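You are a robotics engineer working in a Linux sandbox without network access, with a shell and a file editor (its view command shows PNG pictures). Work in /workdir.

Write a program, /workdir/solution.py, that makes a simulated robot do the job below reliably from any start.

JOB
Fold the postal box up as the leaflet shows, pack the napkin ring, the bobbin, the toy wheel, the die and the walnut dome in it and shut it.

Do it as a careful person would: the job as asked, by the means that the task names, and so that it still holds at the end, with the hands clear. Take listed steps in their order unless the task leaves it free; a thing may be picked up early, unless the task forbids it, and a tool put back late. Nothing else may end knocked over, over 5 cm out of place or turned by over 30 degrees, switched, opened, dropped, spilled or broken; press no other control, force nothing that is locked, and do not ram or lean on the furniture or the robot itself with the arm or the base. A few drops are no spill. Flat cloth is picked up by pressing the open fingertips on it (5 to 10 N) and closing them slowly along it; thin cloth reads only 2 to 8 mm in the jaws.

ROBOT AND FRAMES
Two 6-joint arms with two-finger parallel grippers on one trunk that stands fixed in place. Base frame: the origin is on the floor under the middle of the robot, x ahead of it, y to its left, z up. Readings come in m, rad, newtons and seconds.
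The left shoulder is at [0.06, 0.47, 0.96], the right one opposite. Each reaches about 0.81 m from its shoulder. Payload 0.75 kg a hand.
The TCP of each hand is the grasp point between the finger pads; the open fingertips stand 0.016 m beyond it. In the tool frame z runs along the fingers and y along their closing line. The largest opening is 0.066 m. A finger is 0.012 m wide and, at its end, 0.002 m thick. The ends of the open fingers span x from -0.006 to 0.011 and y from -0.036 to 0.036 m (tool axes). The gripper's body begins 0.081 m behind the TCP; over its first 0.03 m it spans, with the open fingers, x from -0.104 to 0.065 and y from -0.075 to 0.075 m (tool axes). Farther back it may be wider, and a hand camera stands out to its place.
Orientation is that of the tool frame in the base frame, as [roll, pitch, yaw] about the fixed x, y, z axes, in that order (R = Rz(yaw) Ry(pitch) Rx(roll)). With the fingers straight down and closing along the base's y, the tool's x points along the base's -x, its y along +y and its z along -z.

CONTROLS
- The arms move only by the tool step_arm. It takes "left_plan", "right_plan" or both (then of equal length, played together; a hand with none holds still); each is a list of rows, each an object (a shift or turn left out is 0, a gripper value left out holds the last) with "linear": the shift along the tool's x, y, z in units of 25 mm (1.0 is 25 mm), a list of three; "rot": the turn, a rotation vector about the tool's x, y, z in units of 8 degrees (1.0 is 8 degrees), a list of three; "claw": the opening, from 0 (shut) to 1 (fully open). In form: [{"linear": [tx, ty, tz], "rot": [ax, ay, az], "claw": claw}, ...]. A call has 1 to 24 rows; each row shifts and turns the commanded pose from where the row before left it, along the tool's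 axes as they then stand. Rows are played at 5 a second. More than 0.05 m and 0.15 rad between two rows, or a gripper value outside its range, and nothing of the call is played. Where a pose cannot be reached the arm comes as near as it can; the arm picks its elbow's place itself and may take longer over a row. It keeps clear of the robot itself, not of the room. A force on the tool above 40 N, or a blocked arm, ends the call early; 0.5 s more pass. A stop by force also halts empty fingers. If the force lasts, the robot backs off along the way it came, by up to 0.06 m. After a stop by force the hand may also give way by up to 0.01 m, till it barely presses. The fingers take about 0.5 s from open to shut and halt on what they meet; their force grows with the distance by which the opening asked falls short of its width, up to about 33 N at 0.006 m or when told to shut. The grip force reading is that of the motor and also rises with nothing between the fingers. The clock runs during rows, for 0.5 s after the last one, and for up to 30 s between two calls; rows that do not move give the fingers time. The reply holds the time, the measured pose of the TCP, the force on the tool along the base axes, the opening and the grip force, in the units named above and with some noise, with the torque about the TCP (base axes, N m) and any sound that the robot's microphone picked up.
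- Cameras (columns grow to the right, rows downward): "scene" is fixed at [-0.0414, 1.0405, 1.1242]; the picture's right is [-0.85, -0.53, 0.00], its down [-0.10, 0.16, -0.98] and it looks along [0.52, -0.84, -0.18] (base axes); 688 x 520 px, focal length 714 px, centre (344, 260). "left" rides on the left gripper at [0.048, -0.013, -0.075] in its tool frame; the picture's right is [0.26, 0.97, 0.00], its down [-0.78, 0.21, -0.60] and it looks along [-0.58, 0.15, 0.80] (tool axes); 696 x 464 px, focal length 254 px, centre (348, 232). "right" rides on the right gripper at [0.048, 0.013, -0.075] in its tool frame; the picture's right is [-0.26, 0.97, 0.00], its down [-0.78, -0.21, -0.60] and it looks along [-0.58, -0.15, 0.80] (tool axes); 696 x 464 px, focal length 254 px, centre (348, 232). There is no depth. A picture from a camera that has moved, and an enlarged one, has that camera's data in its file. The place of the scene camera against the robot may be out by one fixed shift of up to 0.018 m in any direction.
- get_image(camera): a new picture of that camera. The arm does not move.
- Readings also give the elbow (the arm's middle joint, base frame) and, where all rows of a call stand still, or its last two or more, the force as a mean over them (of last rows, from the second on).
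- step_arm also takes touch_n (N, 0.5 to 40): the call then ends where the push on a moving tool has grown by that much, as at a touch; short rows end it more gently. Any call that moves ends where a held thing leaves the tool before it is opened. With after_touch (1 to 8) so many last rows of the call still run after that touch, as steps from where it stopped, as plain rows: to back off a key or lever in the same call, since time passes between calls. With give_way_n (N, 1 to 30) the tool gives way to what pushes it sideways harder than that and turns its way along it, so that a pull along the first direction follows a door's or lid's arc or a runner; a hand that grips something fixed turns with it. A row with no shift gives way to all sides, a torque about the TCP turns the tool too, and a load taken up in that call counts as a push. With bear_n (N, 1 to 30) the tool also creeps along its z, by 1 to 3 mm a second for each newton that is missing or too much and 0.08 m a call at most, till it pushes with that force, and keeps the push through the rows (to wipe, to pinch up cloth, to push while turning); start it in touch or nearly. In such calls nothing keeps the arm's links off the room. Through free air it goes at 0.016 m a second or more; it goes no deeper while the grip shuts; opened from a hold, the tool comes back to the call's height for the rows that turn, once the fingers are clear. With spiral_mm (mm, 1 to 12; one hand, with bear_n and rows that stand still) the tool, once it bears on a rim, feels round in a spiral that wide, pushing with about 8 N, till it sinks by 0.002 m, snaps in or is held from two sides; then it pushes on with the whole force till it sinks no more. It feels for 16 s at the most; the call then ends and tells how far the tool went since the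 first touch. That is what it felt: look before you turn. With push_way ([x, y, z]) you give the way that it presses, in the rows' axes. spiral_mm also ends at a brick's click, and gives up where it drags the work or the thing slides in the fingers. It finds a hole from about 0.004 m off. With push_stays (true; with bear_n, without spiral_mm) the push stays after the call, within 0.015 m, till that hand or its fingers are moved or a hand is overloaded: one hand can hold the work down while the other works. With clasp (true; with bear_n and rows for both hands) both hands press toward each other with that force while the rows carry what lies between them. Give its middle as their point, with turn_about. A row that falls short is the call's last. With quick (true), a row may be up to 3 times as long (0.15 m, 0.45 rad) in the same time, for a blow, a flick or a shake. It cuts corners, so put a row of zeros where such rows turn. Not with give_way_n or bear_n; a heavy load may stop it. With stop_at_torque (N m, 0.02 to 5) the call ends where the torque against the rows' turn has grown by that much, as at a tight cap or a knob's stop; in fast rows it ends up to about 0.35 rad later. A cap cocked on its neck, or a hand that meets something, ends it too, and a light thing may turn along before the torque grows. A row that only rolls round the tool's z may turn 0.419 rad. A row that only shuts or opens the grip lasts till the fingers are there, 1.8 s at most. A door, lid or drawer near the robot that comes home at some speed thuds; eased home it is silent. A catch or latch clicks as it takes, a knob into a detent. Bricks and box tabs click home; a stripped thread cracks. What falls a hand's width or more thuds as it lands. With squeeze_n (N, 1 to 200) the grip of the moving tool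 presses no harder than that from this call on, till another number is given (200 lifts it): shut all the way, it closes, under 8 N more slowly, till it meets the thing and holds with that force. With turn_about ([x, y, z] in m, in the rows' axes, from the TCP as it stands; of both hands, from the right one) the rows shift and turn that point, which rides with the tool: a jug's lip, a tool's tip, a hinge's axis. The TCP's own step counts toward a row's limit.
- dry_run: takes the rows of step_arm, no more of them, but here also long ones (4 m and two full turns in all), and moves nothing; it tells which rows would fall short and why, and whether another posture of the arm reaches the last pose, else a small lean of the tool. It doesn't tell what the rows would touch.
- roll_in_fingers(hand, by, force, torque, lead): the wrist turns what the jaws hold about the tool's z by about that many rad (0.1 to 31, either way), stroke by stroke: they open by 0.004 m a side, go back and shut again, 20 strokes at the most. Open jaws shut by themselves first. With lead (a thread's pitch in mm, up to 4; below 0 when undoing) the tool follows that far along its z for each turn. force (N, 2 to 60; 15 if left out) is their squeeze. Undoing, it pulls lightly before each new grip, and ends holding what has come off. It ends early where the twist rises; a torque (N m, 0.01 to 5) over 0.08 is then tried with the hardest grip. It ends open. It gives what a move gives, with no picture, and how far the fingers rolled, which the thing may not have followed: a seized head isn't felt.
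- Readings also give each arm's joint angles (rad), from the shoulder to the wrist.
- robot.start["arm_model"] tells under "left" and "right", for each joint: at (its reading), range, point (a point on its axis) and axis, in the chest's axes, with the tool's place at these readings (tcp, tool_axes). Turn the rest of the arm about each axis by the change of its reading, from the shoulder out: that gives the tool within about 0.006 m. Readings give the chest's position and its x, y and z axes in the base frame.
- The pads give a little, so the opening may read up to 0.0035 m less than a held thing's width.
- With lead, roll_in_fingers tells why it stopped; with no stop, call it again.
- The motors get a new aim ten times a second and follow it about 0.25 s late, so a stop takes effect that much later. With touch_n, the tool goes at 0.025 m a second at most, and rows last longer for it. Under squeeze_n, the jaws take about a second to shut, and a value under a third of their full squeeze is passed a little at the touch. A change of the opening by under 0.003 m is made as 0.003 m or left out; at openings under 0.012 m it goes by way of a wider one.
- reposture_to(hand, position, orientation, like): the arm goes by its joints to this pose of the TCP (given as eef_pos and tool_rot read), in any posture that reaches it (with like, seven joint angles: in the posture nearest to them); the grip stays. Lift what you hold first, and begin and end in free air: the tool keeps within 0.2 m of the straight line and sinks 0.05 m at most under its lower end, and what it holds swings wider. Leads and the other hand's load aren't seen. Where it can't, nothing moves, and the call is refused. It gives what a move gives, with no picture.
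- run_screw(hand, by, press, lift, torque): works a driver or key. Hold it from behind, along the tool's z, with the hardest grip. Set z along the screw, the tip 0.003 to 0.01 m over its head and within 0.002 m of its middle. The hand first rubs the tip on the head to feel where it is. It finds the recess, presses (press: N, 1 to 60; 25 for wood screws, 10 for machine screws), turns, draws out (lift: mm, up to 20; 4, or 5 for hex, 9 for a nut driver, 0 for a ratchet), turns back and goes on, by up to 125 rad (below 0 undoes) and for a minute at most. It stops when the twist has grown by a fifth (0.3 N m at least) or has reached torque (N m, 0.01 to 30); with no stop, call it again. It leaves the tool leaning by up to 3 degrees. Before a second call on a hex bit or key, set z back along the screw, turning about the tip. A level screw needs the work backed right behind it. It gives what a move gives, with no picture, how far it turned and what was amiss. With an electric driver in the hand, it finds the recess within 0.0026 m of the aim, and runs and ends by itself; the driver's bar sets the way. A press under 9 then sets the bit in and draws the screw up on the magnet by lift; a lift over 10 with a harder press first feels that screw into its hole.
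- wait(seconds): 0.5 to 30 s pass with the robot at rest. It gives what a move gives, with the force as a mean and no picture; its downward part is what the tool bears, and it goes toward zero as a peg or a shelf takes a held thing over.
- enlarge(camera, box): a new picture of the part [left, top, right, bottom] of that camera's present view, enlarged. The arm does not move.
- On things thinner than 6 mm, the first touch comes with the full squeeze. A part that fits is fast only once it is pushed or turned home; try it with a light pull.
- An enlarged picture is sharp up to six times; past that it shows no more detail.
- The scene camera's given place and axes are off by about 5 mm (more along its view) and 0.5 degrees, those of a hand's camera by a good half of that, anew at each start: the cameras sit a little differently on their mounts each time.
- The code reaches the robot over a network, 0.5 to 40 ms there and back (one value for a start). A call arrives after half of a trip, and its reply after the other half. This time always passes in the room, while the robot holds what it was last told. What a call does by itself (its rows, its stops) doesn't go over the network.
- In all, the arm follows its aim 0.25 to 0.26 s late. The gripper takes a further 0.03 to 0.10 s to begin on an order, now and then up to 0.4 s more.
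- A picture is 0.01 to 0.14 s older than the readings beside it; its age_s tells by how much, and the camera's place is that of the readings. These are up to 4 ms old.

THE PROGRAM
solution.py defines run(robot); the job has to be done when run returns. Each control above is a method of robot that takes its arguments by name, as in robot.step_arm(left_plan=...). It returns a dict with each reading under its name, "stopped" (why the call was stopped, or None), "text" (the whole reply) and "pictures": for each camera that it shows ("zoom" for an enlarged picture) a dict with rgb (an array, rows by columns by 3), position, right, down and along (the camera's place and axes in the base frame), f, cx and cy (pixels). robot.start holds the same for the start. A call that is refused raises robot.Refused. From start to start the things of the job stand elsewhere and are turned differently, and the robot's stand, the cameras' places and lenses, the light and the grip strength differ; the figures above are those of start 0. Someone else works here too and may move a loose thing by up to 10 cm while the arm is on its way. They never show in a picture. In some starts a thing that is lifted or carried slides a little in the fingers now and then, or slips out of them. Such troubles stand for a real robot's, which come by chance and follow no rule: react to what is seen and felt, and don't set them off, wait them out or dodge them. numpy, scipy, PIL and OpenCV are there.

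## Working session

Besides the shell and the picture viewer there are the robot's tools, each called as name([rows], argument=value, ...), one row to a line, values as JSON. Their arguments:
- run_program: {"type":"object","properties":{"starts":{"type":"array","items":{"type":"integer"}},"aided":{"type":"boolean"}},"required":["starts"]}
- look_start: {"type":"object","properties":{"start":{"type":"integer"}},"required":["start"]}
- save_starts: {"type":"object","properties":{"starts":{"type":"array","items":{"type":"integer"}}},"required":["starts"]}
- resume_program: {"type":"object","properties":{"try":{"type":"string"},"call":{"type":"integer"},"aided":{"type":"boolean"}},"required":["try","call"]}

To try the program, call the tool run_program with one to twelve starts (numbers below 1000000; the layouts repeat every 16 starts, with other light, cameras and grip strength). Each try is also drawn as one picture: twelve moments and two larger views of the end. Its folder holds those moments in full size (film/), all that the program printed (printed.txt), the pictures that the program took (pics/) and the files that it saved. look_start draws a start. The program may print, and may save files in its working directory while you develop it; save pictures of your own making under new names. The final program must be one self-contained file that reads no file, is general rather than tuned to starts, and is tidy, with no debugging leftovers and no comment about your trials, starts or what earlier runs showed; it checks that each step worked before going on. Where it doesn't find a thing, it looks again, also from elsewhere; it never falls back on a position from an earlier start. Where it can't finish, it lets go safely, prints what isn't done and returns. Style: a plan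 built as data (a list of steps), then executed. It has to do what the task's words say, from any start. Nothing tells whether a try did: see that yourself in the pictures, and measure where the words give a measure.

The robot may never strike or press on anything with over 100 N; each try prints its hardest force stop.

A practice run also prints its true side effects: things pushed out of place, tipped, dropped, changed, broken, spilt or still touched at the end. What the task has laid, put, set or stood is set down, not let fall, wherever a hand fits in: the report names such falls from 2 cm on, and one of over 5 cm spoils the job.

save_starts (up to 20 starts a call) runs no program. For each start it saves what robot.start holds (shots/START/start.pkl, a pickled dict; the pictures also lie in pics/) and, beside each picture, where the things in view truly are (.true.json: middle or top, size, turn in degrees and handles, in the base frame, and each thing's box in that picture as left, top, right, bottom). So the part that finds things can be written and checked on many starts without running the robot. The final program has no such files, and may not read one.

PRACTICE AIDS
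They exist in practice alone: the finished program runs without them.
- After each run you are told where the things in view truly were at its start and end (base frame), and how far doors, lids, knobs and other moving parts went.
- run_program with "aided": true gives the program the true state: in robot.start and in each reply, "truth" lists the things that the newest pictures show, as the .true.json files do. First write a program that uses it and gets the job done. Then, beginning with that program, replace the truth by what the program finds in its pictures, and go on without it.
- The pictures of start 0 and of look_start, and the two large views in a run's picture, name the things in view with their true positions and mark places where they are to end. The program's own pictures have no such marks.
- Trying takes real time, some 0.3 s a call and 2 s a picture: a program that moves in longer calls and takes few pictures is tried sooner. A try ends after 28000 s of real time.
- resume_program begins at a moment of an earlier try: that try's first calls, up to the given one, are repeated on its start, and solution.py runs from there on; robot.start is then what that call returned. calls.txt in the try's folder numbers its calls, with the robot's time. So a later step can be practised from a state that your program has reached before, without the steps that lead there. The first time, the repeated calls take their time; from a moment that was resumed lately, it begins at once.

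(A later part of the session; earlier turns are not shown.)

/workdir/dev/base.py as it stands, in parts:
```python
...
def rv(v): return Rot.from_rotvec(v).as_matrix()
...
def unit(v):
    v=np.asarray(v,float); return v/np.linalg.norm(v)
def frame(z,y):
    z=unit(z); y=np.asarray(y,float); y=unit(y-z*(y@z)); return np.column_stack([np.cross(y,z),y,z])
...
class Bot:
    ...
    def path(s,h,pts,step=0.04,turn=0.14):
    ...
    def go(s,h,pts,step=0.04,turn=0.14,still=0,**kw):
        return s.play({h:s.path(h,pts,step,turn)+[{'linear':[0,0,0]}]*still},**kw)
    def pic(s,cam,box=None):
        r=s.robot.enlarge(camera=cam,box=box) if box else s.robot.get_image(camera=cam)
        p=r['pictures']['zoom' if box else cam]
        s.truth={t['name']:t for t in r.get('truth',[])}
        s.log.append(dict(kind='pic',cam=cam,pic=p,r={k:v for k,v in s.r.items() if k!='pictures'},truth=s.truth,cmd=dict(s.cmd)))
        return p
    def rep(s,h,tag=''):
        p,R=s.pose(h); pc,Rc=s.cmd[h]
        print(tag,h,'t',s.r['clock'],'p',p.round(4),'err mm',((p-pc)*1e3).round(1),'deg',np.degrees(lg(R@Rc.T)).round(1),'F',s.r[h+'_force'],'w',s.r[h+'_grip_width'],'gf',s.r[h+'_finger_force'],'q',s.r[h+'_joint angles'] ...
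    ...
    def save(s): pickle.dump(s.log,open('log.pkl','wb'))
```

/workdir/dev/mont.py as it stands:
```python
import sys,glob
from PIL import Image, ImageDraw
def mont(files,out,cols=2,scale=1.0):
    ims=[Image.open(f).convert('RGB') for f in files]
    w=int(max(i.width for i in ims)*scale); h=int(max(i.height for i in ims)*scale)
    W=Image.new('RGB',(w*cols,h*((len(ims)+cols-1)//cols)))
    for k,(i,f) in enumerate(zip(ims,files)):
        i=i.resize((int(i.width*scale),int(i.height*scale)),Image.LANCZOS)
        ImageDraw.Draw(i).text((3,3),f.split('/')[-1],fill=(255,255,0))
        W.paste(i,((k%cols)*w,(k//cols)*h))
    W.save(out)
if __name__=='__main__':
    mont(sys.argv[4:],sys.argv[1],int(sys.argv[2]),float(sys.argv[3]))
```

View /workdir/pics/a.png

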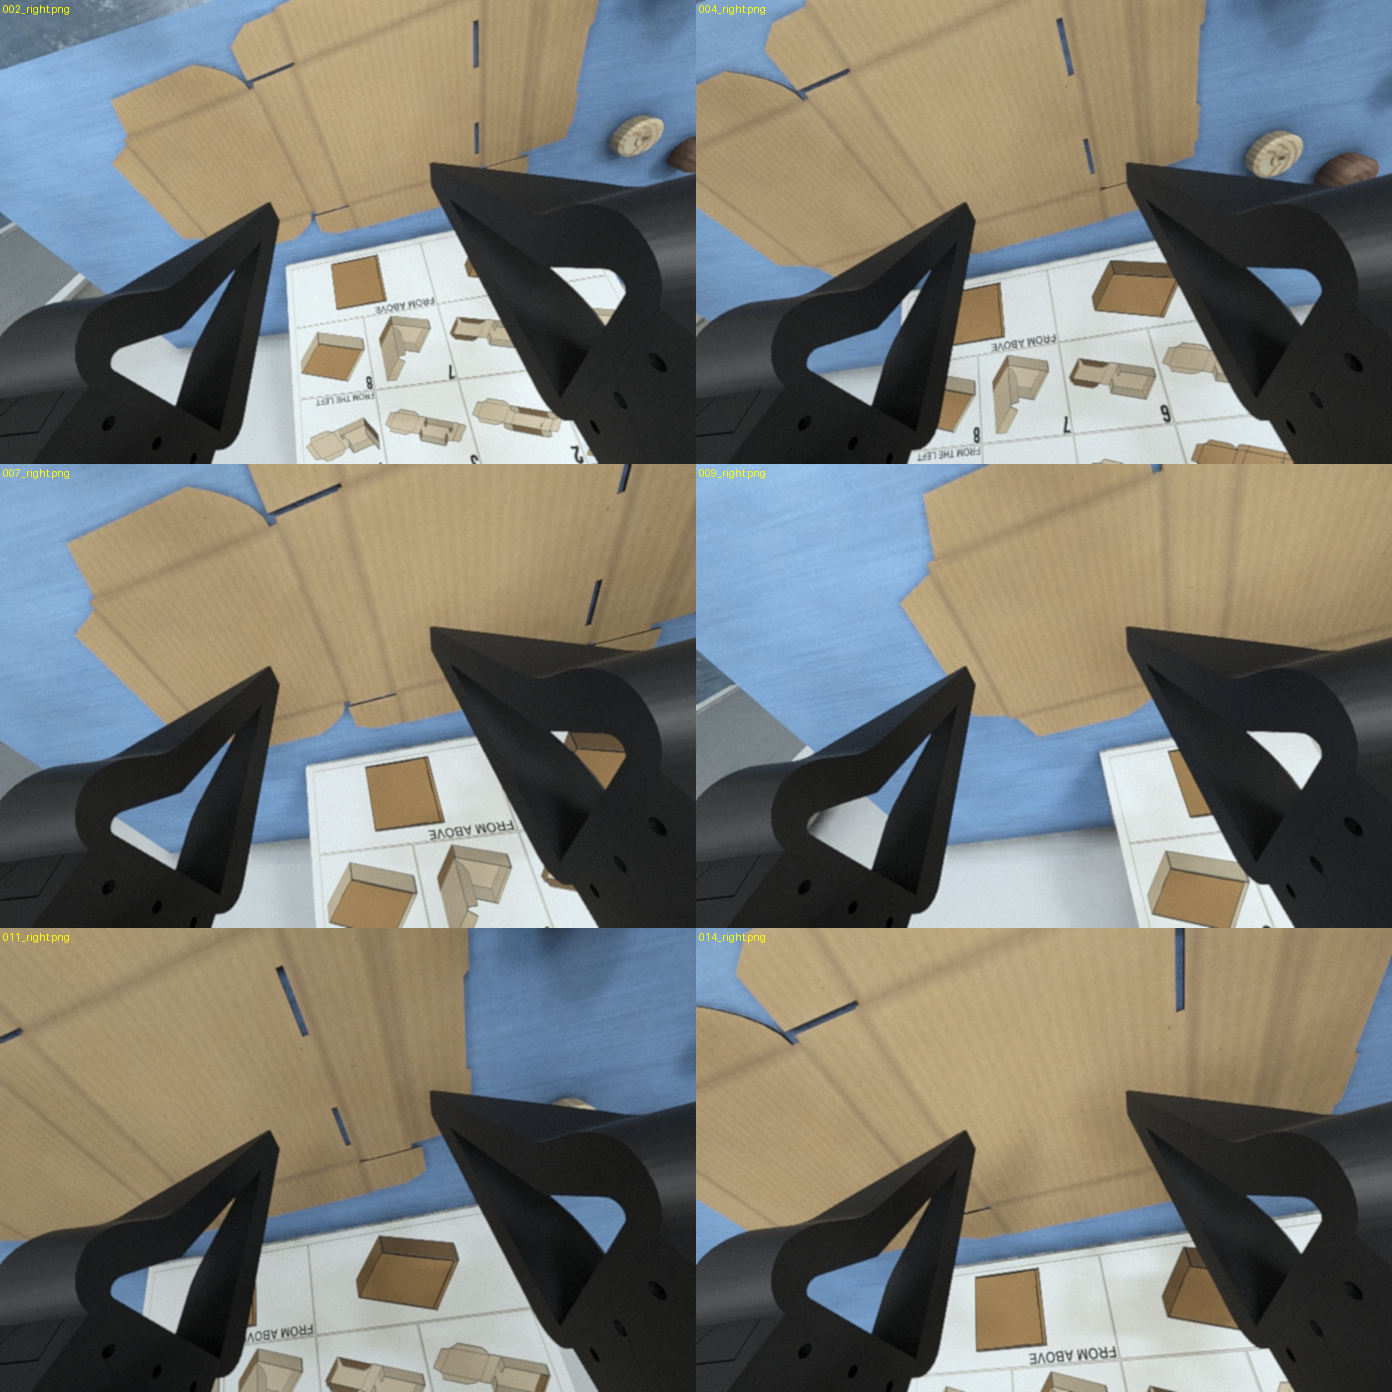

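View /workdir/pics/b.png

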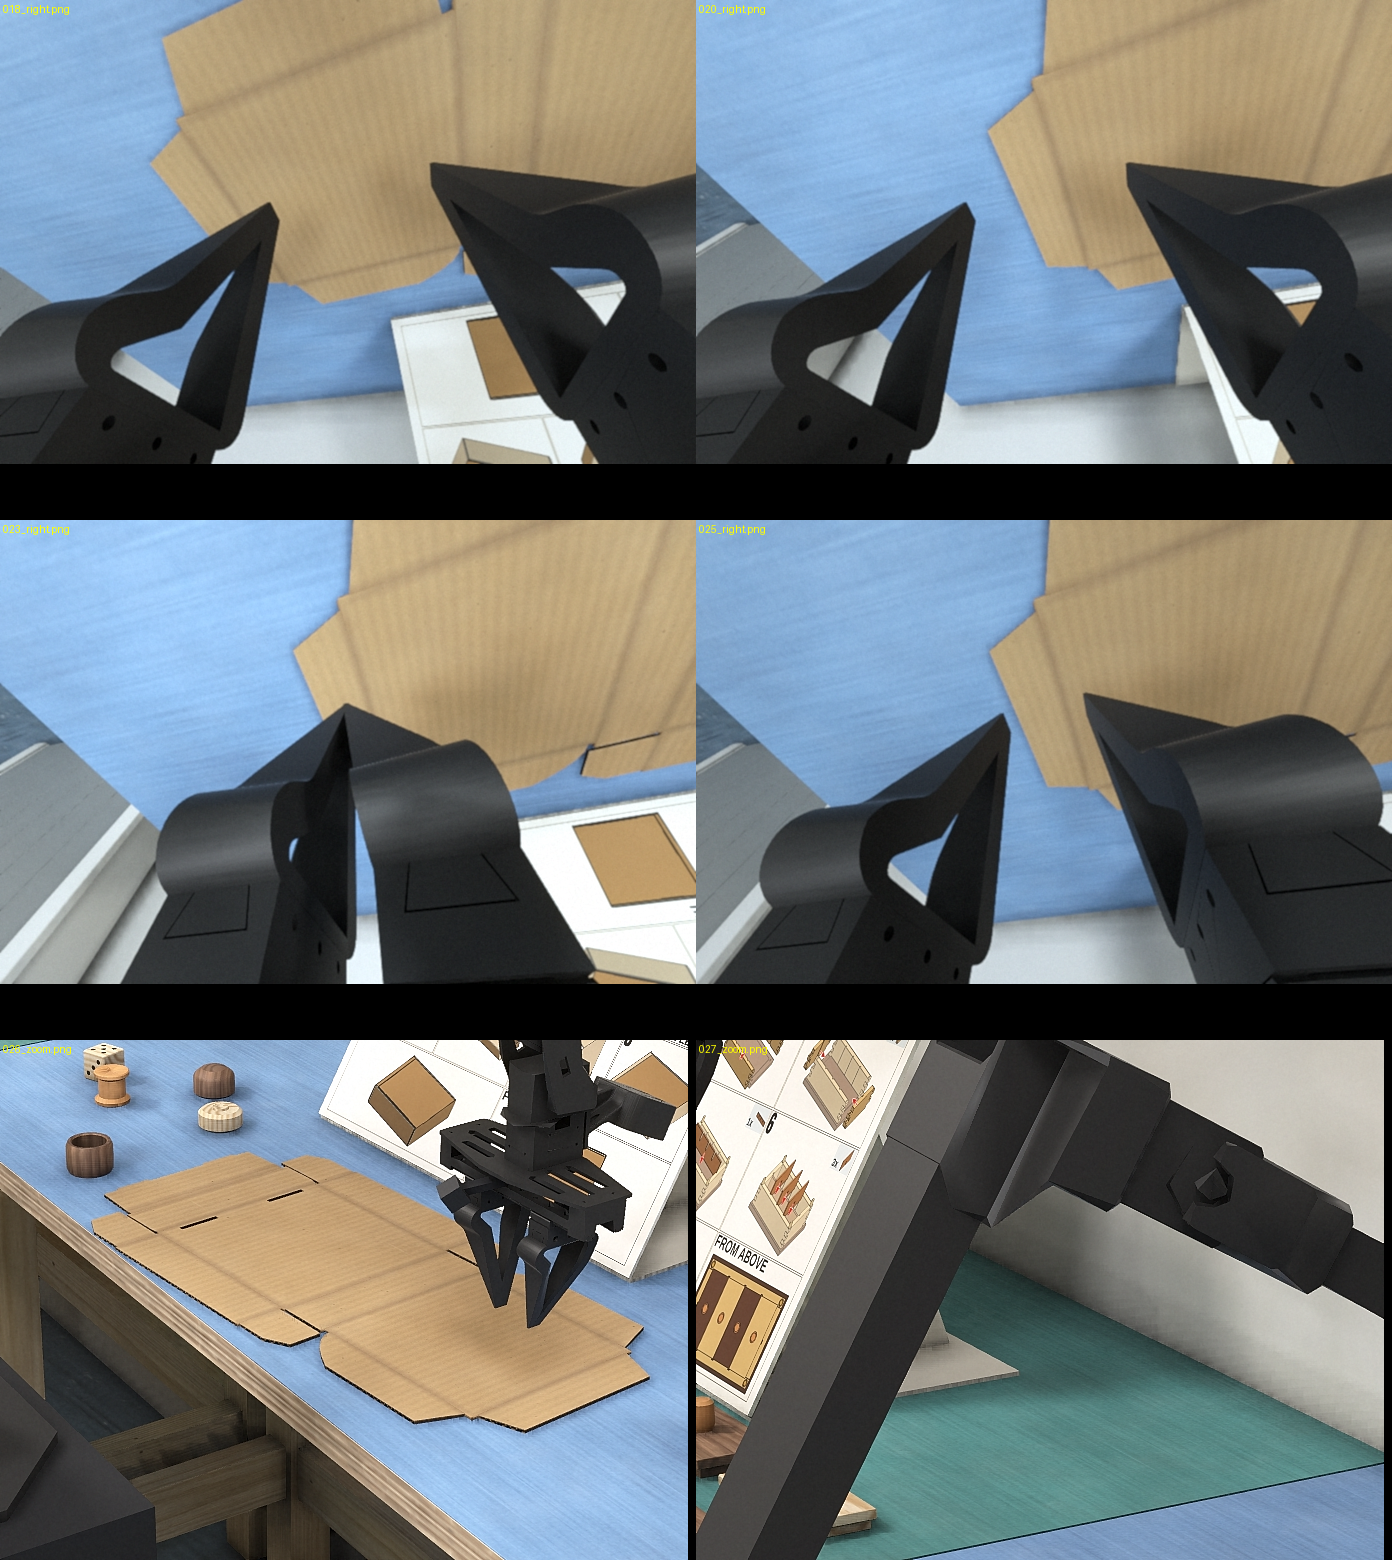

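```bash
cd /workdir; cat > dev/geo1.py <<'E'
import json,pickle,numpy as np,collections
from scipy.optimize import least_squares
sets=[]
for s in range(16):
    th={}
    for c in ('scene','right','left'):
        for t in json.load(open(f'shots/{s}/pics/000_{c}.true.json'))['things']:
            th[t['name']]=t
    if s==14:
        for e in pickle.load(open('runs/004_start14/log.pkl','rb')):
            if e['kind']=='pic': th.update(e['truth'])
    sets.append(th)
obs=[]
for s,th in enumerate(sets):
    for n,t in th.items():
        if not n.startswith('postal box'): continue
        n=n[11:]
        for k in ('centre','pivot','top','handles'):
            if k in t:
                p=t[k][0] if k=='handles' else t[k]
                sg=1
                m=n
                if 'left' in n: sg=-1; m=n.replace('left','right')
                obs.append((s,m+':'+k,sg,np.array(p[:2]),'right' in m))
names=sorted({o[1] for o in obs})
def unpack(x):
    return x[:48].reshape(16,3),x[48:].reshape(-1,2)
def res(x):
    P,L=unpack(x); r=[]
    for s,n,sg,p,side in obs:
        u,v=L[names.index(n)]; v=v*sg if side else 0
        if n==':centre': u=0
        a=P[s,2]; f=np.array([np.cos(a),np.sin(a)]); l=np.array([-f[1],f[0]])
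        r+=list(P[s,:2]+u*f+v*l-p)
    return np.array(r)*1e3
x0=[]
for th in sets: x0+=th['postal box']['centre'][:2]+[np.radians(th['postal box']['yaw']-90)]
x0=np.array(x0+[0.0]*(2*len(names)))
o=least_squares(res,x0); P,L=unpack(o.x)
print(np.std(o.fun),np.abs(o.fun).max())
for n,l in zip(names,L): print(n,(l*1e3).round(1),sum(o[1]==n for o in obs))
print(np.c_[P[:,:2].round(4),np.degrees(P[:,2]).round(2)])
np.save('dev/true_poses.npy',P)
for n,t in sets[14].items(): print(t)
E
python3 dev/geo1.py
```

```text
0.5564482046686633 4.237518798321627
:centre [165452.2  72248.9] 16
back wall:centre [ -108.4 -7184.4] 11
back wall:pivot [  -86.6 55222.1] 11
front wall:centre [  108.4 12894.5] 15
front wall:pivot [ 8.68000e+01 -9.60325e+04] 15
inner wall:centre [   157.8 -24795.5] 16
inner wall:handles [   170.6 110585.2] 16
inner wall:pivot [  136.4 13651. ] 16
inside:top [-1.60000e+00 -4.69527e+04] 16
lid flap:centre [ -309.4 27605.5] 1
lid flap:handles [  -319.5 -21903.7] 1
lid flap:pivot [ -292.4 18574.5] 1
lid:centre [  -211.  -18509.8] 1
lid:pivot [  -129.7 -47949.4] 1
right back ear:centre [-107.6  103. ] 16
right back ear:handles [-126.    94.8] 16
right back ear:pivot [-83.3 103.9] 16
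right front ear:centre [110.3 103. ] 30
right front ear:handles [131.2  96.5] 30
right front ear:pivot [ 83.1 103.8] 30
right lid wing:centre [-214.1   93.3] 3
right lid wing:handles [-223.6  103.9] 3
right lid wing:pivot [-211.4   77. ] 3
right side:centre [ -0.2 103.2] 23
right side:pivot [-0.1 81.5] 23
wall top:centre [  133.2 34393.8] 16
wall top:pivot [ 129.4 1725.3] 16
[[ 5.3890e-01 -1.9450e-01  4.4918e+02]
 [ 2.6150e-01 -1.9420e-01  2.9750e+01]
 [ 2.9310e-01 -2.0560e-01  4.7620e+01]
 [ 2.5460e-01 -2.0280e-01  5.0130e+01]
 [ 2.9480e-01 -2.0980e-01  4.0080e+01]
 [ 3.1350e-01 -2.7260e-01  3.9900e+01]
 [ 2.7090e-01 -1.9350e-01  3.6570e+01]
 [ 2.7970e-01 -1.6490e-01  4.9370e+01]
 [ 2.6450e-01 -1.7500e-01  4.8420e+01]
 [ 3.0450e-01 -1.8920e-01  3.5120e+01]
 [ 2.5810e-01 -2.5030e-01  4.2620e+01]
 [ 3.1680e-01 -1.9150e-01  4.9250e+01]
 [ 2.7730e-01 -2.2540e-01  4.4960e+01]
 [ 2.7020e-01 -2.3890e-01  3.3530e+01]
 [ 5.3050e-01 -1.9580e-01 -2.6490e+02]
 [ 3.0830e-01 -2.0930e-01  5.0200e+01]]
{'name': 'postal box', 'centre': [0.531, -0.196, 0.741], 'size': [0.163, 0.173, 0.003], 'yaw': -175.0, 'tilt': 0, 'foot_top_z': [0.74, 0.743]}
{'name': 'napkin ring', 'centre': [0.456, 0.033, 0.754], 'size': [0.042, 0.042, 0.028], 'yaw': -90.0, 'tilt': 0, 'foot_top_z': [0.74, 0.768]}
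{'name': 'postal box inside', 'top': [0.531, -0.197, 0.743], 'size': [0.136, 0.136], 'yaw': -175.0}
{'name': 'bobbin', 'centre': [0.549, 0.169, 0.756], 'size': [0.034, 0.034, 0.032], 'yaw': -86.0, 'tilt': 0, 'foot_top_z': [0.74, 0.772]}
{'name': 'toy wheel', 'centre': [0.604, 0.059, 0.75], 'size': [0.041, 0.041, 0.02], 'yaw': -82.0, 'tilt': 0, 'foot_top_z': [0.74, 0.76]}
{'name': 'die', 'centre': [0.572, 0.23, 0.755], 'size': [0.03, 0.03, 0.03], 'yaw': -72.0, 'tilt': 0, 'foot_top_z': [0.74, 0.77]}
{'name': 'walnut dome', 'centre': [0.642, 0.137, 0.754], 'size': [0.04, 0.04, 0.028], 'yaw': -84.0, 'tilt': 0, 'foot_top_z': [0.74, 0.768]}
{'name': 'postal box right side', 'centre': [0.428, -0.205, 0.741], 'moves': 'turns', 'axis': [-0.09, 1.0, 0.0], 'pivot': [0.449, -0.203, 0.741], 'now': 0.0, 'shut_open': [90.0, 0.0]}
{'name': 'postal box right front ear', 'centre': [0.418, -0.095, 0.741], 'handles': [[0.421, -0.074, 0.741]], 'moves': 'turns', 'axis': [1.0, 0.09, 0.0], 'pivot': [0.42, -0.122, 0.741], 'now': -0.0, 'shut_open': [90.0, 0.0]}
{'name': 'postal box right back ear', 'centre': [0.438, -0.312, 0.741], 'handles': [[0.443, -0.33, 0.741]], 'moves': 'turns', 'axis': [-1.0, -0.09, 0.0], 'pivot': [0.435, -0.288, 0.741], 'now': 0.0, 'shut_open': [90.0, 0.0]}
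{'name': 'postal box front wall', 'centre': [0.521, -0.088, 0.741], 'moves': 'turns', 'axis': [1.0, 0.09, 0.0], 'pivot': [0.523, -0.109, 0.741], 'now': -0.0, 'shut_open': [90.0, 0.0]}
{'name': 'postal box wall top', 'centre': [0.519, -0.063, 0.741], 'moves': 'turns', 'axis': [1.0, 0.09, 0.0], 'pivot': [0.519, -0.067, 0.741], 'now': 0.0, 'shut_open': [90.0, 0.0]}
{'name': 'postal box inner wall', 'centre': [0.517, -0.039, 0.741], 'handles': [[0.516, -0.026, 0.741]], 'moves': 'turns', 'axis': [1.0, 0.09, 0.0], 'pivot': [0.519, -0.06, 0.741], 'now': 0.0, 'shut_open': [90.0, 0.0]}
{'name': 'postal box back wall', 'centre': [0.54, -0.304, 0.741], 'moves': 'turns', 'axis': [-1.0, -0.09, 0.0], 'pivot': [0.538, -0.282, 0.741], 'now': -0.0, 'shut_open': [90.0, 0.0]}
{'name': 'brass corner pin', 'centre': [0.347, 0.433, 0.788], 'size': [0.011, 0.011, 0.085], 'yaw': -90.0, 'tilt': 0, 'foot_top_z': [0.746, 0.831]}
{'name': 'postal box left side', 'centre': [0.633, -0.187, 0.741], 'moves': 'turns', 'axis': [0.09, -1.0, 0.0], 'pivot': [0.612, -0.189, 0.741], 'now': 0.0, 'shut_open': [90.0, 0.0]}
{'name': 'postal box left back ear', 'centre': [0.643, -0.294, 0.741], 'handles': [[0.636, -0.313, 0.741]], 'moves': 'turns', 'axis': [-1.0, -0.09, 0.0], 'pivot': [0.641, -0.269, 0.741], 'now': 0.0, 'shut_open': [90.0, 0.0]}
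{'name': 'postal box lid', 'centre': [0.549, -0.406, 0.741], 'moves': 'turns', 'axis': [-1.0, -0.09, 0.0], 'pivot': [0.542, -0.325, 0.741], 'now': 0.0, 'shut_open': [90.0, 0.0]}
{'name': 'postal box right lid wing', 'centre': [0.457, -0.417, 0.741], 'handles': [[0.447, -0.428, 0.741]], 'moves': 'turns', 'axis': [-0.09, 1.0, 0.0], 'pivot': [0.473, -0.413, 0.741], 'now': 0.0, 'shut_open': [90.0, 0.0]}
{'name': 'postal box left front ear', 'centre': [0.623, -0.077, 0.741], 'handles': [[0.613, -0.057, 0.741]], 'moves': 'turns', 'axis': [1.0, 0.09, 0.0], 'pivot': [0.627, -0.104, 0.741], 'now': -0.0, 'shut_open': [90.0, 0.0]}
{'name': 'postal box left lid wing', 'centre': [0.643, -0.401, 0.741], 'handles': [[0.654, -0.409, 0.741]], 'moves': 'turns', 'axis': [0.09, -1.0, 0.0], 'pivot': [0.626, -0.399, 0.741], 'now': 0.0, 'shut_open': [90.0, 0.0]}
{'name': 'postal box lid flap', 'centre': [0.558, -0.504, 0.741], 'handles': [[0.559, -0.514, 0.741]], 'moves': 'turns', 'axis': [-1.0, -0.09, 0.0], 'pivot': [0.557, -0.487, 0.741], 'now': 0.0, 'shut_open': [90.0, 0.0]}
```

```bash
cd /workdir; cat > dev/geo2.py <<'E'
import pickle,numpy as np,cv2
P=np.load('dev/true_poses.npy')[14]
log=[e for e in pickle.load(open('runs/004_start14/log.pkl','rb')) if e['kind']=='pic']
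def rect(p,S=2.5,z=0.743):
    u=np.arange(-360,220,1/S)/1e3; v=np.arange(150,-150,-1/S)/1e3
    U,V=np.meshgrid(u,v); c,s=np.cos(P[2]),np.sin(P[2])
    X=np.stack([P[0]+c*U-s*V,P[1]+s*U+c*V,z+0*U],-1)-p['position']
    d=X@p['along']; mx=p['cx']+p['f']*(X@p['right'])/d-.5; my=p['cy']+p['f']*(X@p['down'])/d-.5
    im=cv2.remap(p['rgb'],mx.astype('f4'),my.astype('f4'),cv2.INTER_CUBIC)
    for uu in (86.7,129.5,136.5,-86.6,-129.7,-292.4): cv2.line(im,(int((uu+360)*S),0),(int((uu+360)*S),750),(255,0,0),1)
    for vv in (81.5,-81.5): cv2.line(im,(0,int((150-vv)*S)),(1450,int((150-vv)*S)),(255,0,0),1)
    return im
cv2.imwrite('pics/a.png',np.vstack([rect(log[0]['pic']),rect(log[-2]['pic'])])[...,::-1])
E
python3 dev/geo2.py
```

```text
(no output)
```

View /workdir/pics/a.png

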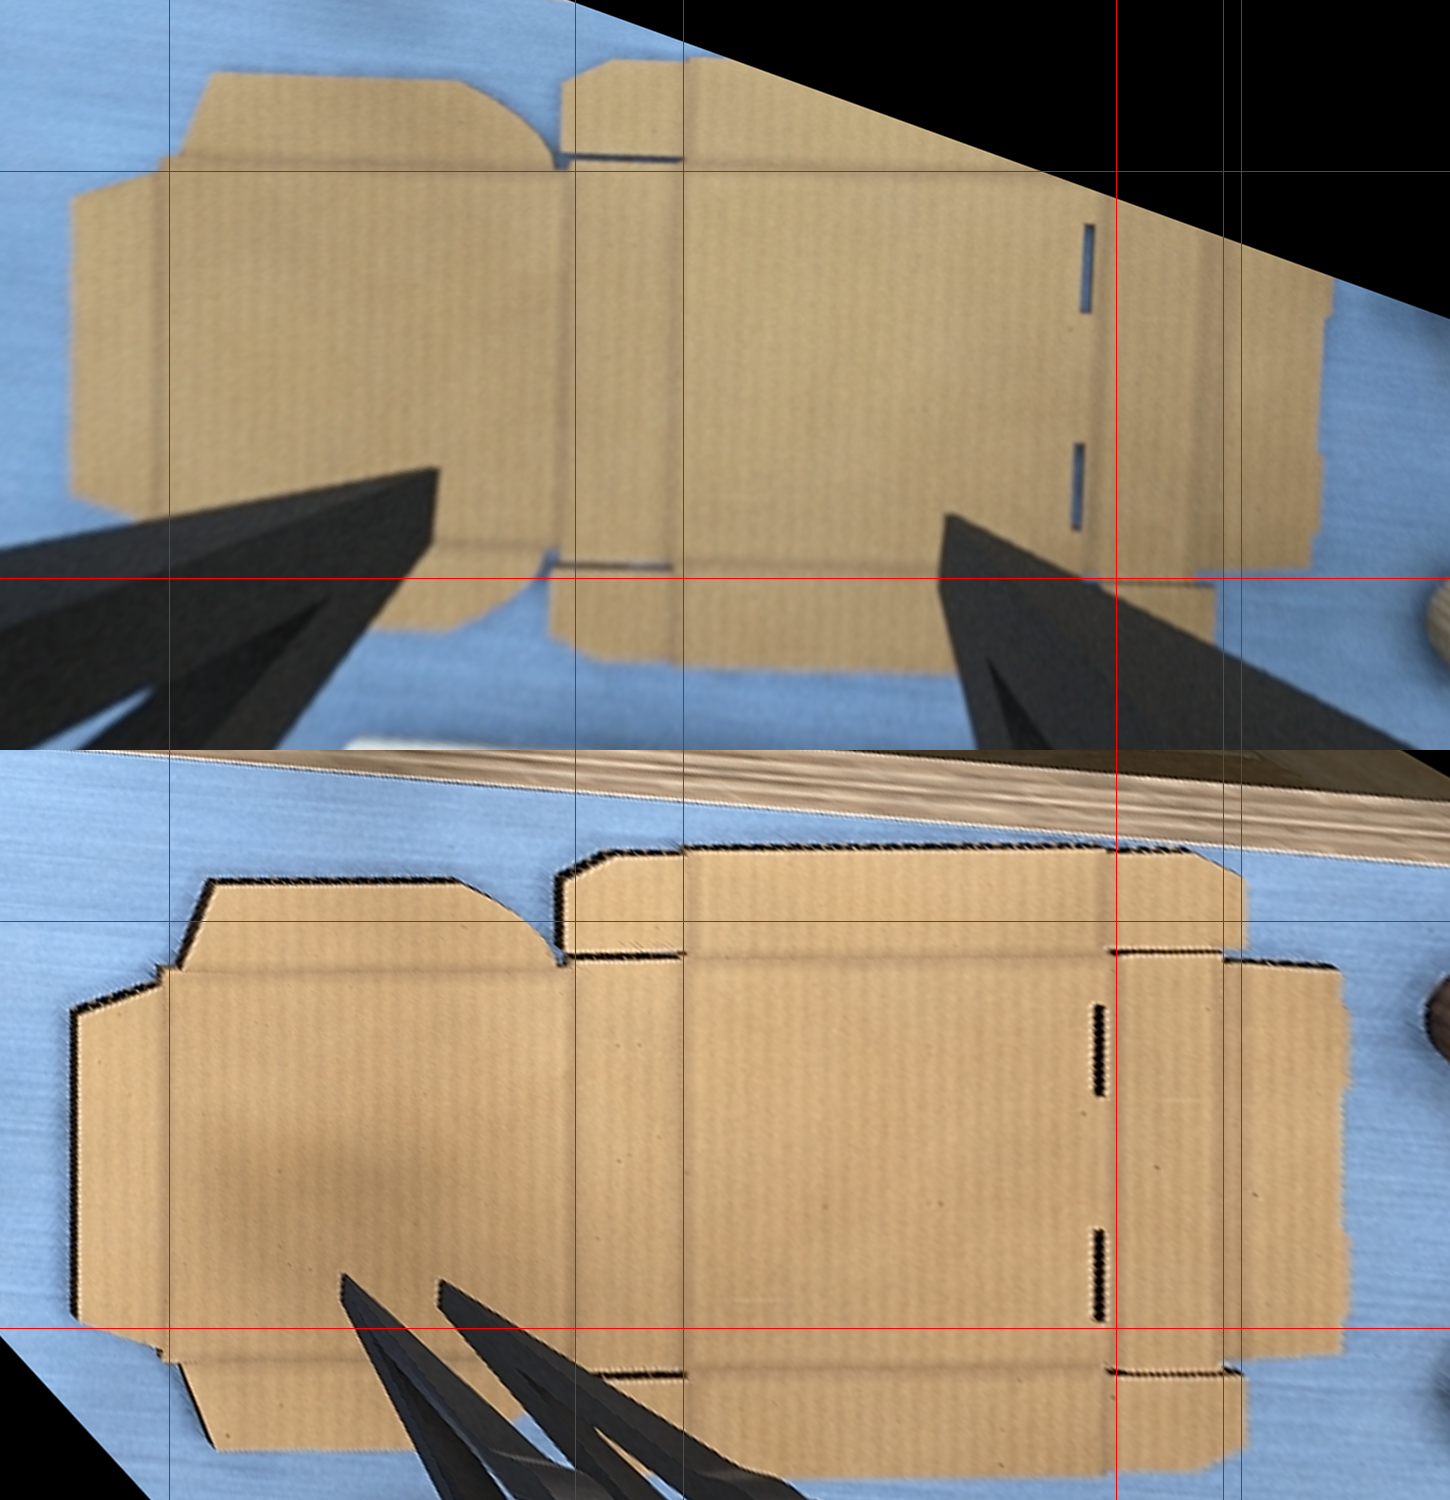

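```bash
cd /workdir; cat > dev/env1.py <<'E'
import pickle,numpy as np,json,cv2
def cam(s,c='scene'): return pickle.load(open(f'shots/{s}/start.pkl','rb'))['pictures'][c]
def ray(p,x,y): return p['along']+p['right']*(x-p['cx'])/p['f']+p['down']*(y-p['cy'])/p['f']
def tri(obs):
    A=np.zeros((3,3));b=np.zeros(3)
    for s,x,y in obs:
        p=cam(s); d=ray(p,x,y); d/=np.linalg.norm(d); M=np.eye(3)-np.outer(d,d); A+=M; b+=M@p['position']
    return np.linalg.solve(A,b)
print('deck top corner',tri([(13,396,170),(12,387,150),(14,293,405),(1,269,222),(2,348,160),(3,347,187),(15,380,224)]))
print('deck low corner',tri([(13,396,198),(12,388,180),(14,293,440),(1,270,248),(2,349,189),(3,347,211)]))
def onz(s,x,y,z):
    p=cam(s); d=ray(p,x,y); return (p['position']+d*(z-p['position'][2])/d[2]).round(3)
print('table 14 front corner',onz(14,447,446,.74),'back corner',onz(14,640,364,.74),'front left',onz(14,207,249,.74),'back left',onz(14,343,222,.74))
print('leaflet 14',onz(14,352,268,.74),onz(14,461,321,.74),onz(14,519,301,.74))
print('table 13 edge',onz(13,170,519,.74),onz(13,478,336,.74),'leaflet',onz(13,191,310,.74),onz(13,386,235,.74),onz(13,108,277,.74))
# top-down mosaics
out=[]
for s in range(16):
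    p=cam(s); S=.42
    x=np.arange(900,-100,-1/S)/1e3; y=np.arange(400,-700,-1/S)/1e3
    Y,X=np.meshgrid(y,x); Q=np.stack([X,Y,.74+0*X],-1)-p['position']; d=Q@p['along']
    im=cv2.remap(p['rgb'],(p['cx']+p['f']*(Q@p['right'])/d).astype('f4'),(p['cy']+p['f']*(Q@p['down'])/d).astype('f4'),cv2.INTER_LINEAR)
    pt=lambda a,b:(int((400-b*1e3)*S),int((900-a*1e3)*S))
    for yy in(.47,-.47):
        cv2.circle(im,pt(.06,yy),int(600*S),(255,255,0),1);cv2.circle(im,pt(.06,yy),int(740*S),(255,128,0),1)
    cv2.line(im,pt(.17,.55),pt(.17,-.55),(255,0,0),1)
    cv2.putText(im,str(s),(5,20),0,.6,(255,255,255),2)
    out.append(im)
cv2.imwrite('pics/a.png',np.vstack([np.hstack(out[i*4:i*4+4]) for i in range(4)])[...,::-1])
E
python3 dev/env1.py
```

```text
deck top corner [ 0.17893129 -0.60849856  0.84044629]
deck low corner [ 0.17467178 -0.61537205  0.78065452]
table 14 front corner [ 0.412 -0.724  0.74 ] back corner [ 0.917 -0.723  0.74 ] front left [0.43  0.361 0.74 ] back left [0.89  0.358 0.74 ]
leaflet 14 [0.703 0.018 0.74 ] [ 0.74  -0.381  0.74 ] [ 0.93  -0.374  0.74 ]
table 13 edge [0.497 0.161 0.74 ] [ 0.161 -0.144  0.74 ] leaflet [ 0.526 -0.256  0.74 ] [ 0.217 -0.556  0.74 ] [ 0.665 -0.391  0.74 ]
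```

View /workdir/pics/a.png

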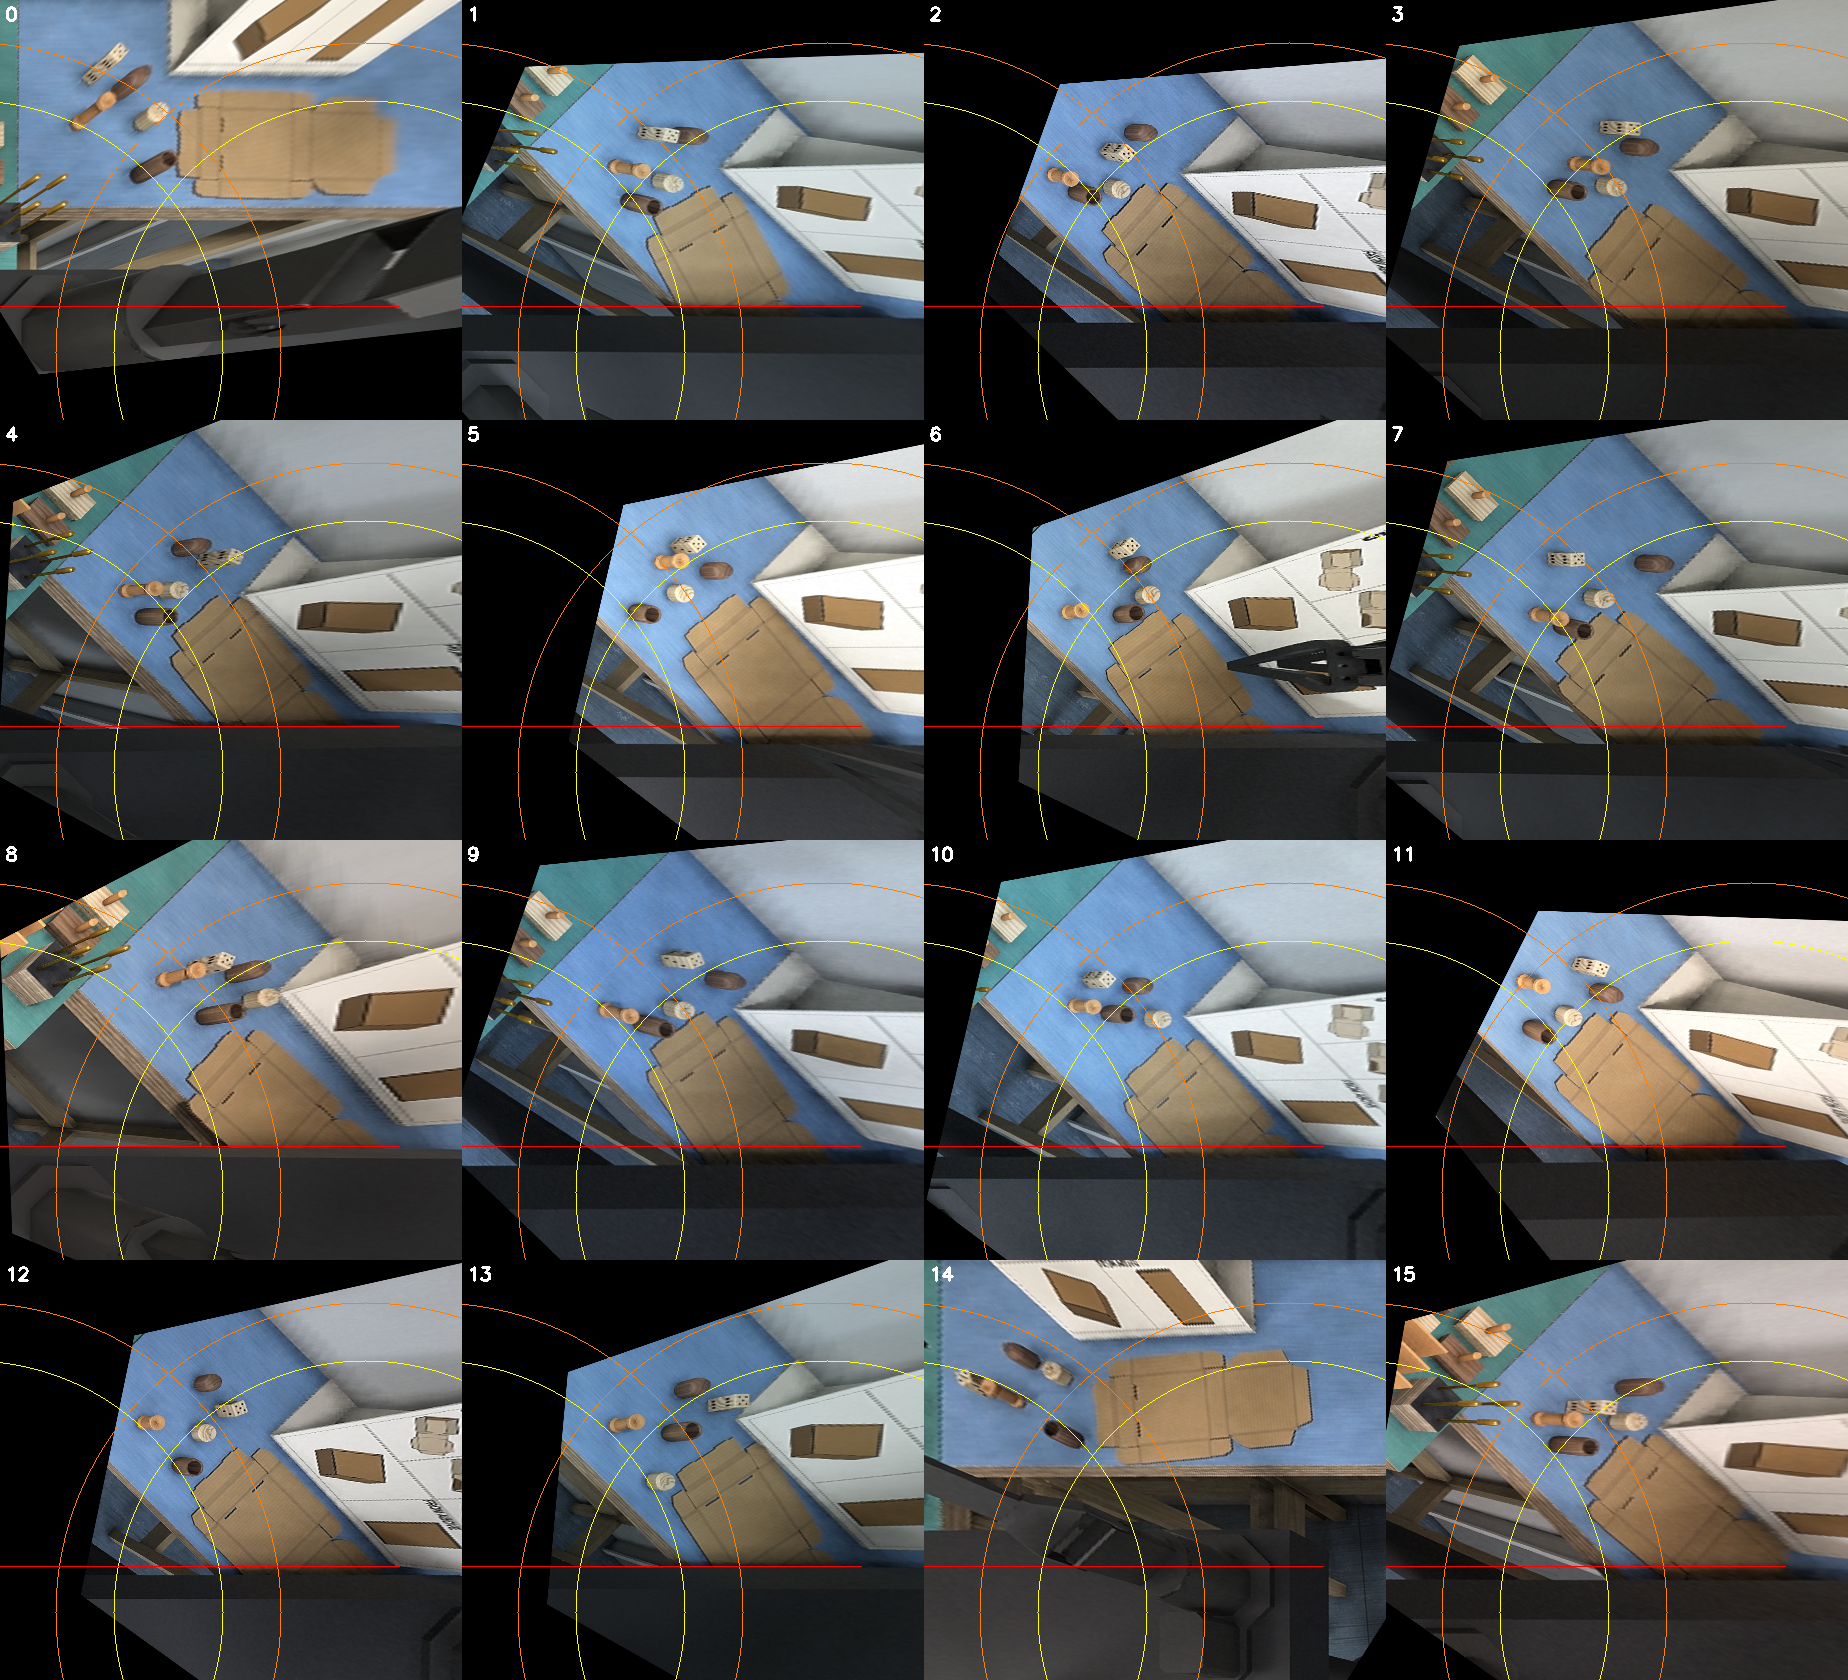

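```bash
cd /workdir; cat > solution.py <<'E'
import sys; sys.path.insert(0,'/workdir/dev')
from base import *
def run(robot):
    b=Bot(robot)
    a=np.radians(20)
    D=rv([0,0,a])@frame([0,0,-1],[0,1,0])
    b.go('right',[(np.array([0.50,-0.25,1.05]),rv([0,0.12,0])@D)],still=2); b.rep('right'); p=b.pic('right')
    for y in (0,85):
        for x in (150,270,390,):
            b.pic('right',[x,y,x+135,y+90])
    # gripper seen from the scene camera, along tool x and along tool y
    sc=robot.start['pictures']['scene']
    T=np.array([0.42,-0.55,1.05]); d=unit(T-sc['position']); z=unit(np.array([0,0,-1.])+d*d[2])
    def zoom(T):
        X=T-sc['position']; u=sc['cx']+sc['f']*(X@sc['right'])/(X@sc['along']); v=sc['cy']+sc['f']*(X@sc['down'])/(X@sc['along'])
        b.pic('scene',[int(u-100),int(v-130),int(u+100),int(v+20)])
    for R,c in ((frame(z,d),1),(frame(z,np.cross(d,z))if np.cross(d,z)[1]>0 else frame(z,-np.cross(d,z)),1)):
        b.go('right',[(T,R,c)],still=2); b.rep('right'); zoom(T)
    b.go('right',[(T,R,0.0)],still=4); zoom(T)
    b.save()
E
```

```text
(no output)
```

run_program(starts=[14], aided=true)

```text
start 14: the program ran to its end; ended at 10 s after 14 calls; force stops 0; side effects: none; picture: runs/005_start14/film.png
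truly, at the start (base frame, m): postal box middle [0.531, -0.196, 0.741], turned -175.0 degrees; napkin ring middle [0.456, 0.033, 0.754], turned -90.0 degrees; postal box inside top [0.531, -0.197, 0.743], turned -175.0 degrees; bobbin middle [0.549, 0.169, 0.756], turned -86.0 degrees; toy wheel middle [0.604, 0.059, 0.75], turned -82.0 degrees; die middle [0.572, 0.23, 0.755], turned -72.0 degrees; walnut dome middle [0.642, 0.137, 0.754], turned -84.0 degrees; postal box right side middle [0.428, -0.205, 0.741], turned to 0.0 degrees (shut 90.0, open 0.0); postal box right front ear middle [0.418, -0.095, 0.741], turned to -0.0 degrees (shut 90.0, open 0.0); postal box right back ear middle [0.438, -0.312, 0.741], turned to 0.0 degrees (shut 90.0, open 0.0); postal box front wall middle [0.521, -0.088, 0.741], turned to -0.0 degrees (shut 90.0, open 0.0); postal box wall top middle [0.519, -0.063, 0.741], turned to 0.0 degrees (shut 90.0, open 0.0); postal box inner wall middle [0.517, -0.039, 0.741], turned to 0.0 degrees (shut 90.0, open 0.0); postal box back wall middle [0.54, -0.304, 0.741], turned to -0.0 degrees (shut 90.0, open 0.0); brass corner pin middle [0.347, 0.433, 0.788], turned -90.0 degrees; brass corner pin middle [0.299, 0.433, 0.788], turned -90.0 degrees
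truly, at the end (base frame, m): postal box middle [0.531, -0.196, 0.741], turned -175.0 degrees; napkin ring middle [0.456, 0.033, 0.754], turned -90.0 degrees; postal box inside top [0.531, -0.197, 0.743], turned -175.0 degrees; bobbin middle [0.549, 0.169, 0.756], turned -86.0 degrees; toy wheel middle [0.604, 0.059, 0.75], turned -82.0 degrees; die middle [0.572, 0.23, 0.755], turned -72.0 degrees; walnut dome middle [0.642, 0.137, 0.754], turned -84.0 degrees; postal box right lid wing middle [0.457, -0.417, 0.741], turned to 0.0 degrees (shut 90.0, open 0.0); brass corner pin middle [0.347, 0.433, 0.788], turned -90.0 degrees; postal box lid flap middle [0.558, -0.504, 0.741], turned to 0.0 degrees (shut 90.0, open 0.0); brass corner pin middle [0.299, 0.433, 0.788], turned -90.0 degrees; postal box lid middle [0.549, -0.406, 0.741], turned to 0.0 degrees (shut 90.0, open 0.0); brass corner pin middle [0.347, 0.481, 0.788], turned -90.0 degrees; brass corner pin middle [0.299, 0.481, 0.788], turned -90.0 degrees; drilled pin block middle [0.323, 0.457, 0.758], turned -90.0 degrees; postal box right back ear middle [0.438, -0.312, 0.741], turned to 0.0 degrees (shut 90.0, open 0.0)
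truly, parts that move: postal box right side turns from 90 (shut) to 0 (open) degrees: 0 at the start, 0 to 0 on the way, 0 at the end; postal box right front ear turns from 90 (shut) to 0 (open) degrees: -0 at the start, -0 to -0 on the way, -0 at the end; postal box right back ear turns from 90 (shut) to 0 (open) degrees: 0 at the start, 0 to 0 on the way, 0 at the end; postal box front wall turns from 90 (shut) to 0 (open) degrees: -0 at the start, -0 to -0 on the way, -0 at the end; postal box wall top turns from 90 (shut) to 0 (open) degrees: 0 at the start, 0 to 0 on the way, 0 at the end; postal box inner wall turns from 90 (shut) to 0 (open) degrees: 0 at the start, 0 to 0 on the way, 0 at the end; postal box back wall turns from 90 (shut) to 0 (open) degrees: -0 at the start, -0 to -0 on the way, -0 at the end; postal box left side turns from 90 (shut) to 0 (open) degrees: 0 at the start, 0 to 0 on the way, 0 at the end
 right t 1.8 p [ 0.4986 -0.2501  1.0549] err mm [-1.4 -0.1  4.9] deg [ 0.5 -0.3 -0.3] F [-7.9, -3.5, -4.6] w 0.066 gf 0.0 q [0.442, 0.618, 0.0, 0.67, 0.061, 1.953, 0.117]
 right t 4.5 p [ 0.4232 -0.5489  1.0395] err mm [  3.2   1.1 -10.5] deg [1.4 1.4 0.4] F [6.8, 0.7, 1.6] w 0.066 gf 0.2 q [-0.07, 0.171, 0.0, 1.461, -0.274, 1.723, 0.543]
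 right t 7.9 p [ 0.4223 -0.5506  1.0401] err mm [ 2.3 -0.6 -9.9] deg [ 0.9  1.2 -0.2] F [5.0, -0.6, 0.8] w 0.066 gf 0.0 q [-0.072, 0.168, 0.0, 1.464, -0.279, 1.719, -1.018]
```

```bash
cd /workdir; ls runs/005_start14/pics/*.png; python3 dev/mont.py pics/a.png 3 1 $(ls runs/005_start14/pics/*.png | sed -n 5,13p)
```

```text
runs/005_start14/pics/000_left.png
runs/005_start14/pics/000_right.png
runs/005_start14/pics/000_scene.png
runs/005_start14/pics/002_right.png
runs/005_start14/pics/003_zoom.png
runs/005_start14/pics/004_zoom.png
runs/005_start14/pics/005_zoom.png
runs/005_start14/pics/006_zoom.png
runs/005_start14/pics/007_zoom.png
runs/005_start14/pics/008_zoom.png
runs/005_start14/pics/010_zoom.png
runs/005_start14/pics/013_zoom.png
runs/005_start14/pics/015_zoom.png
```

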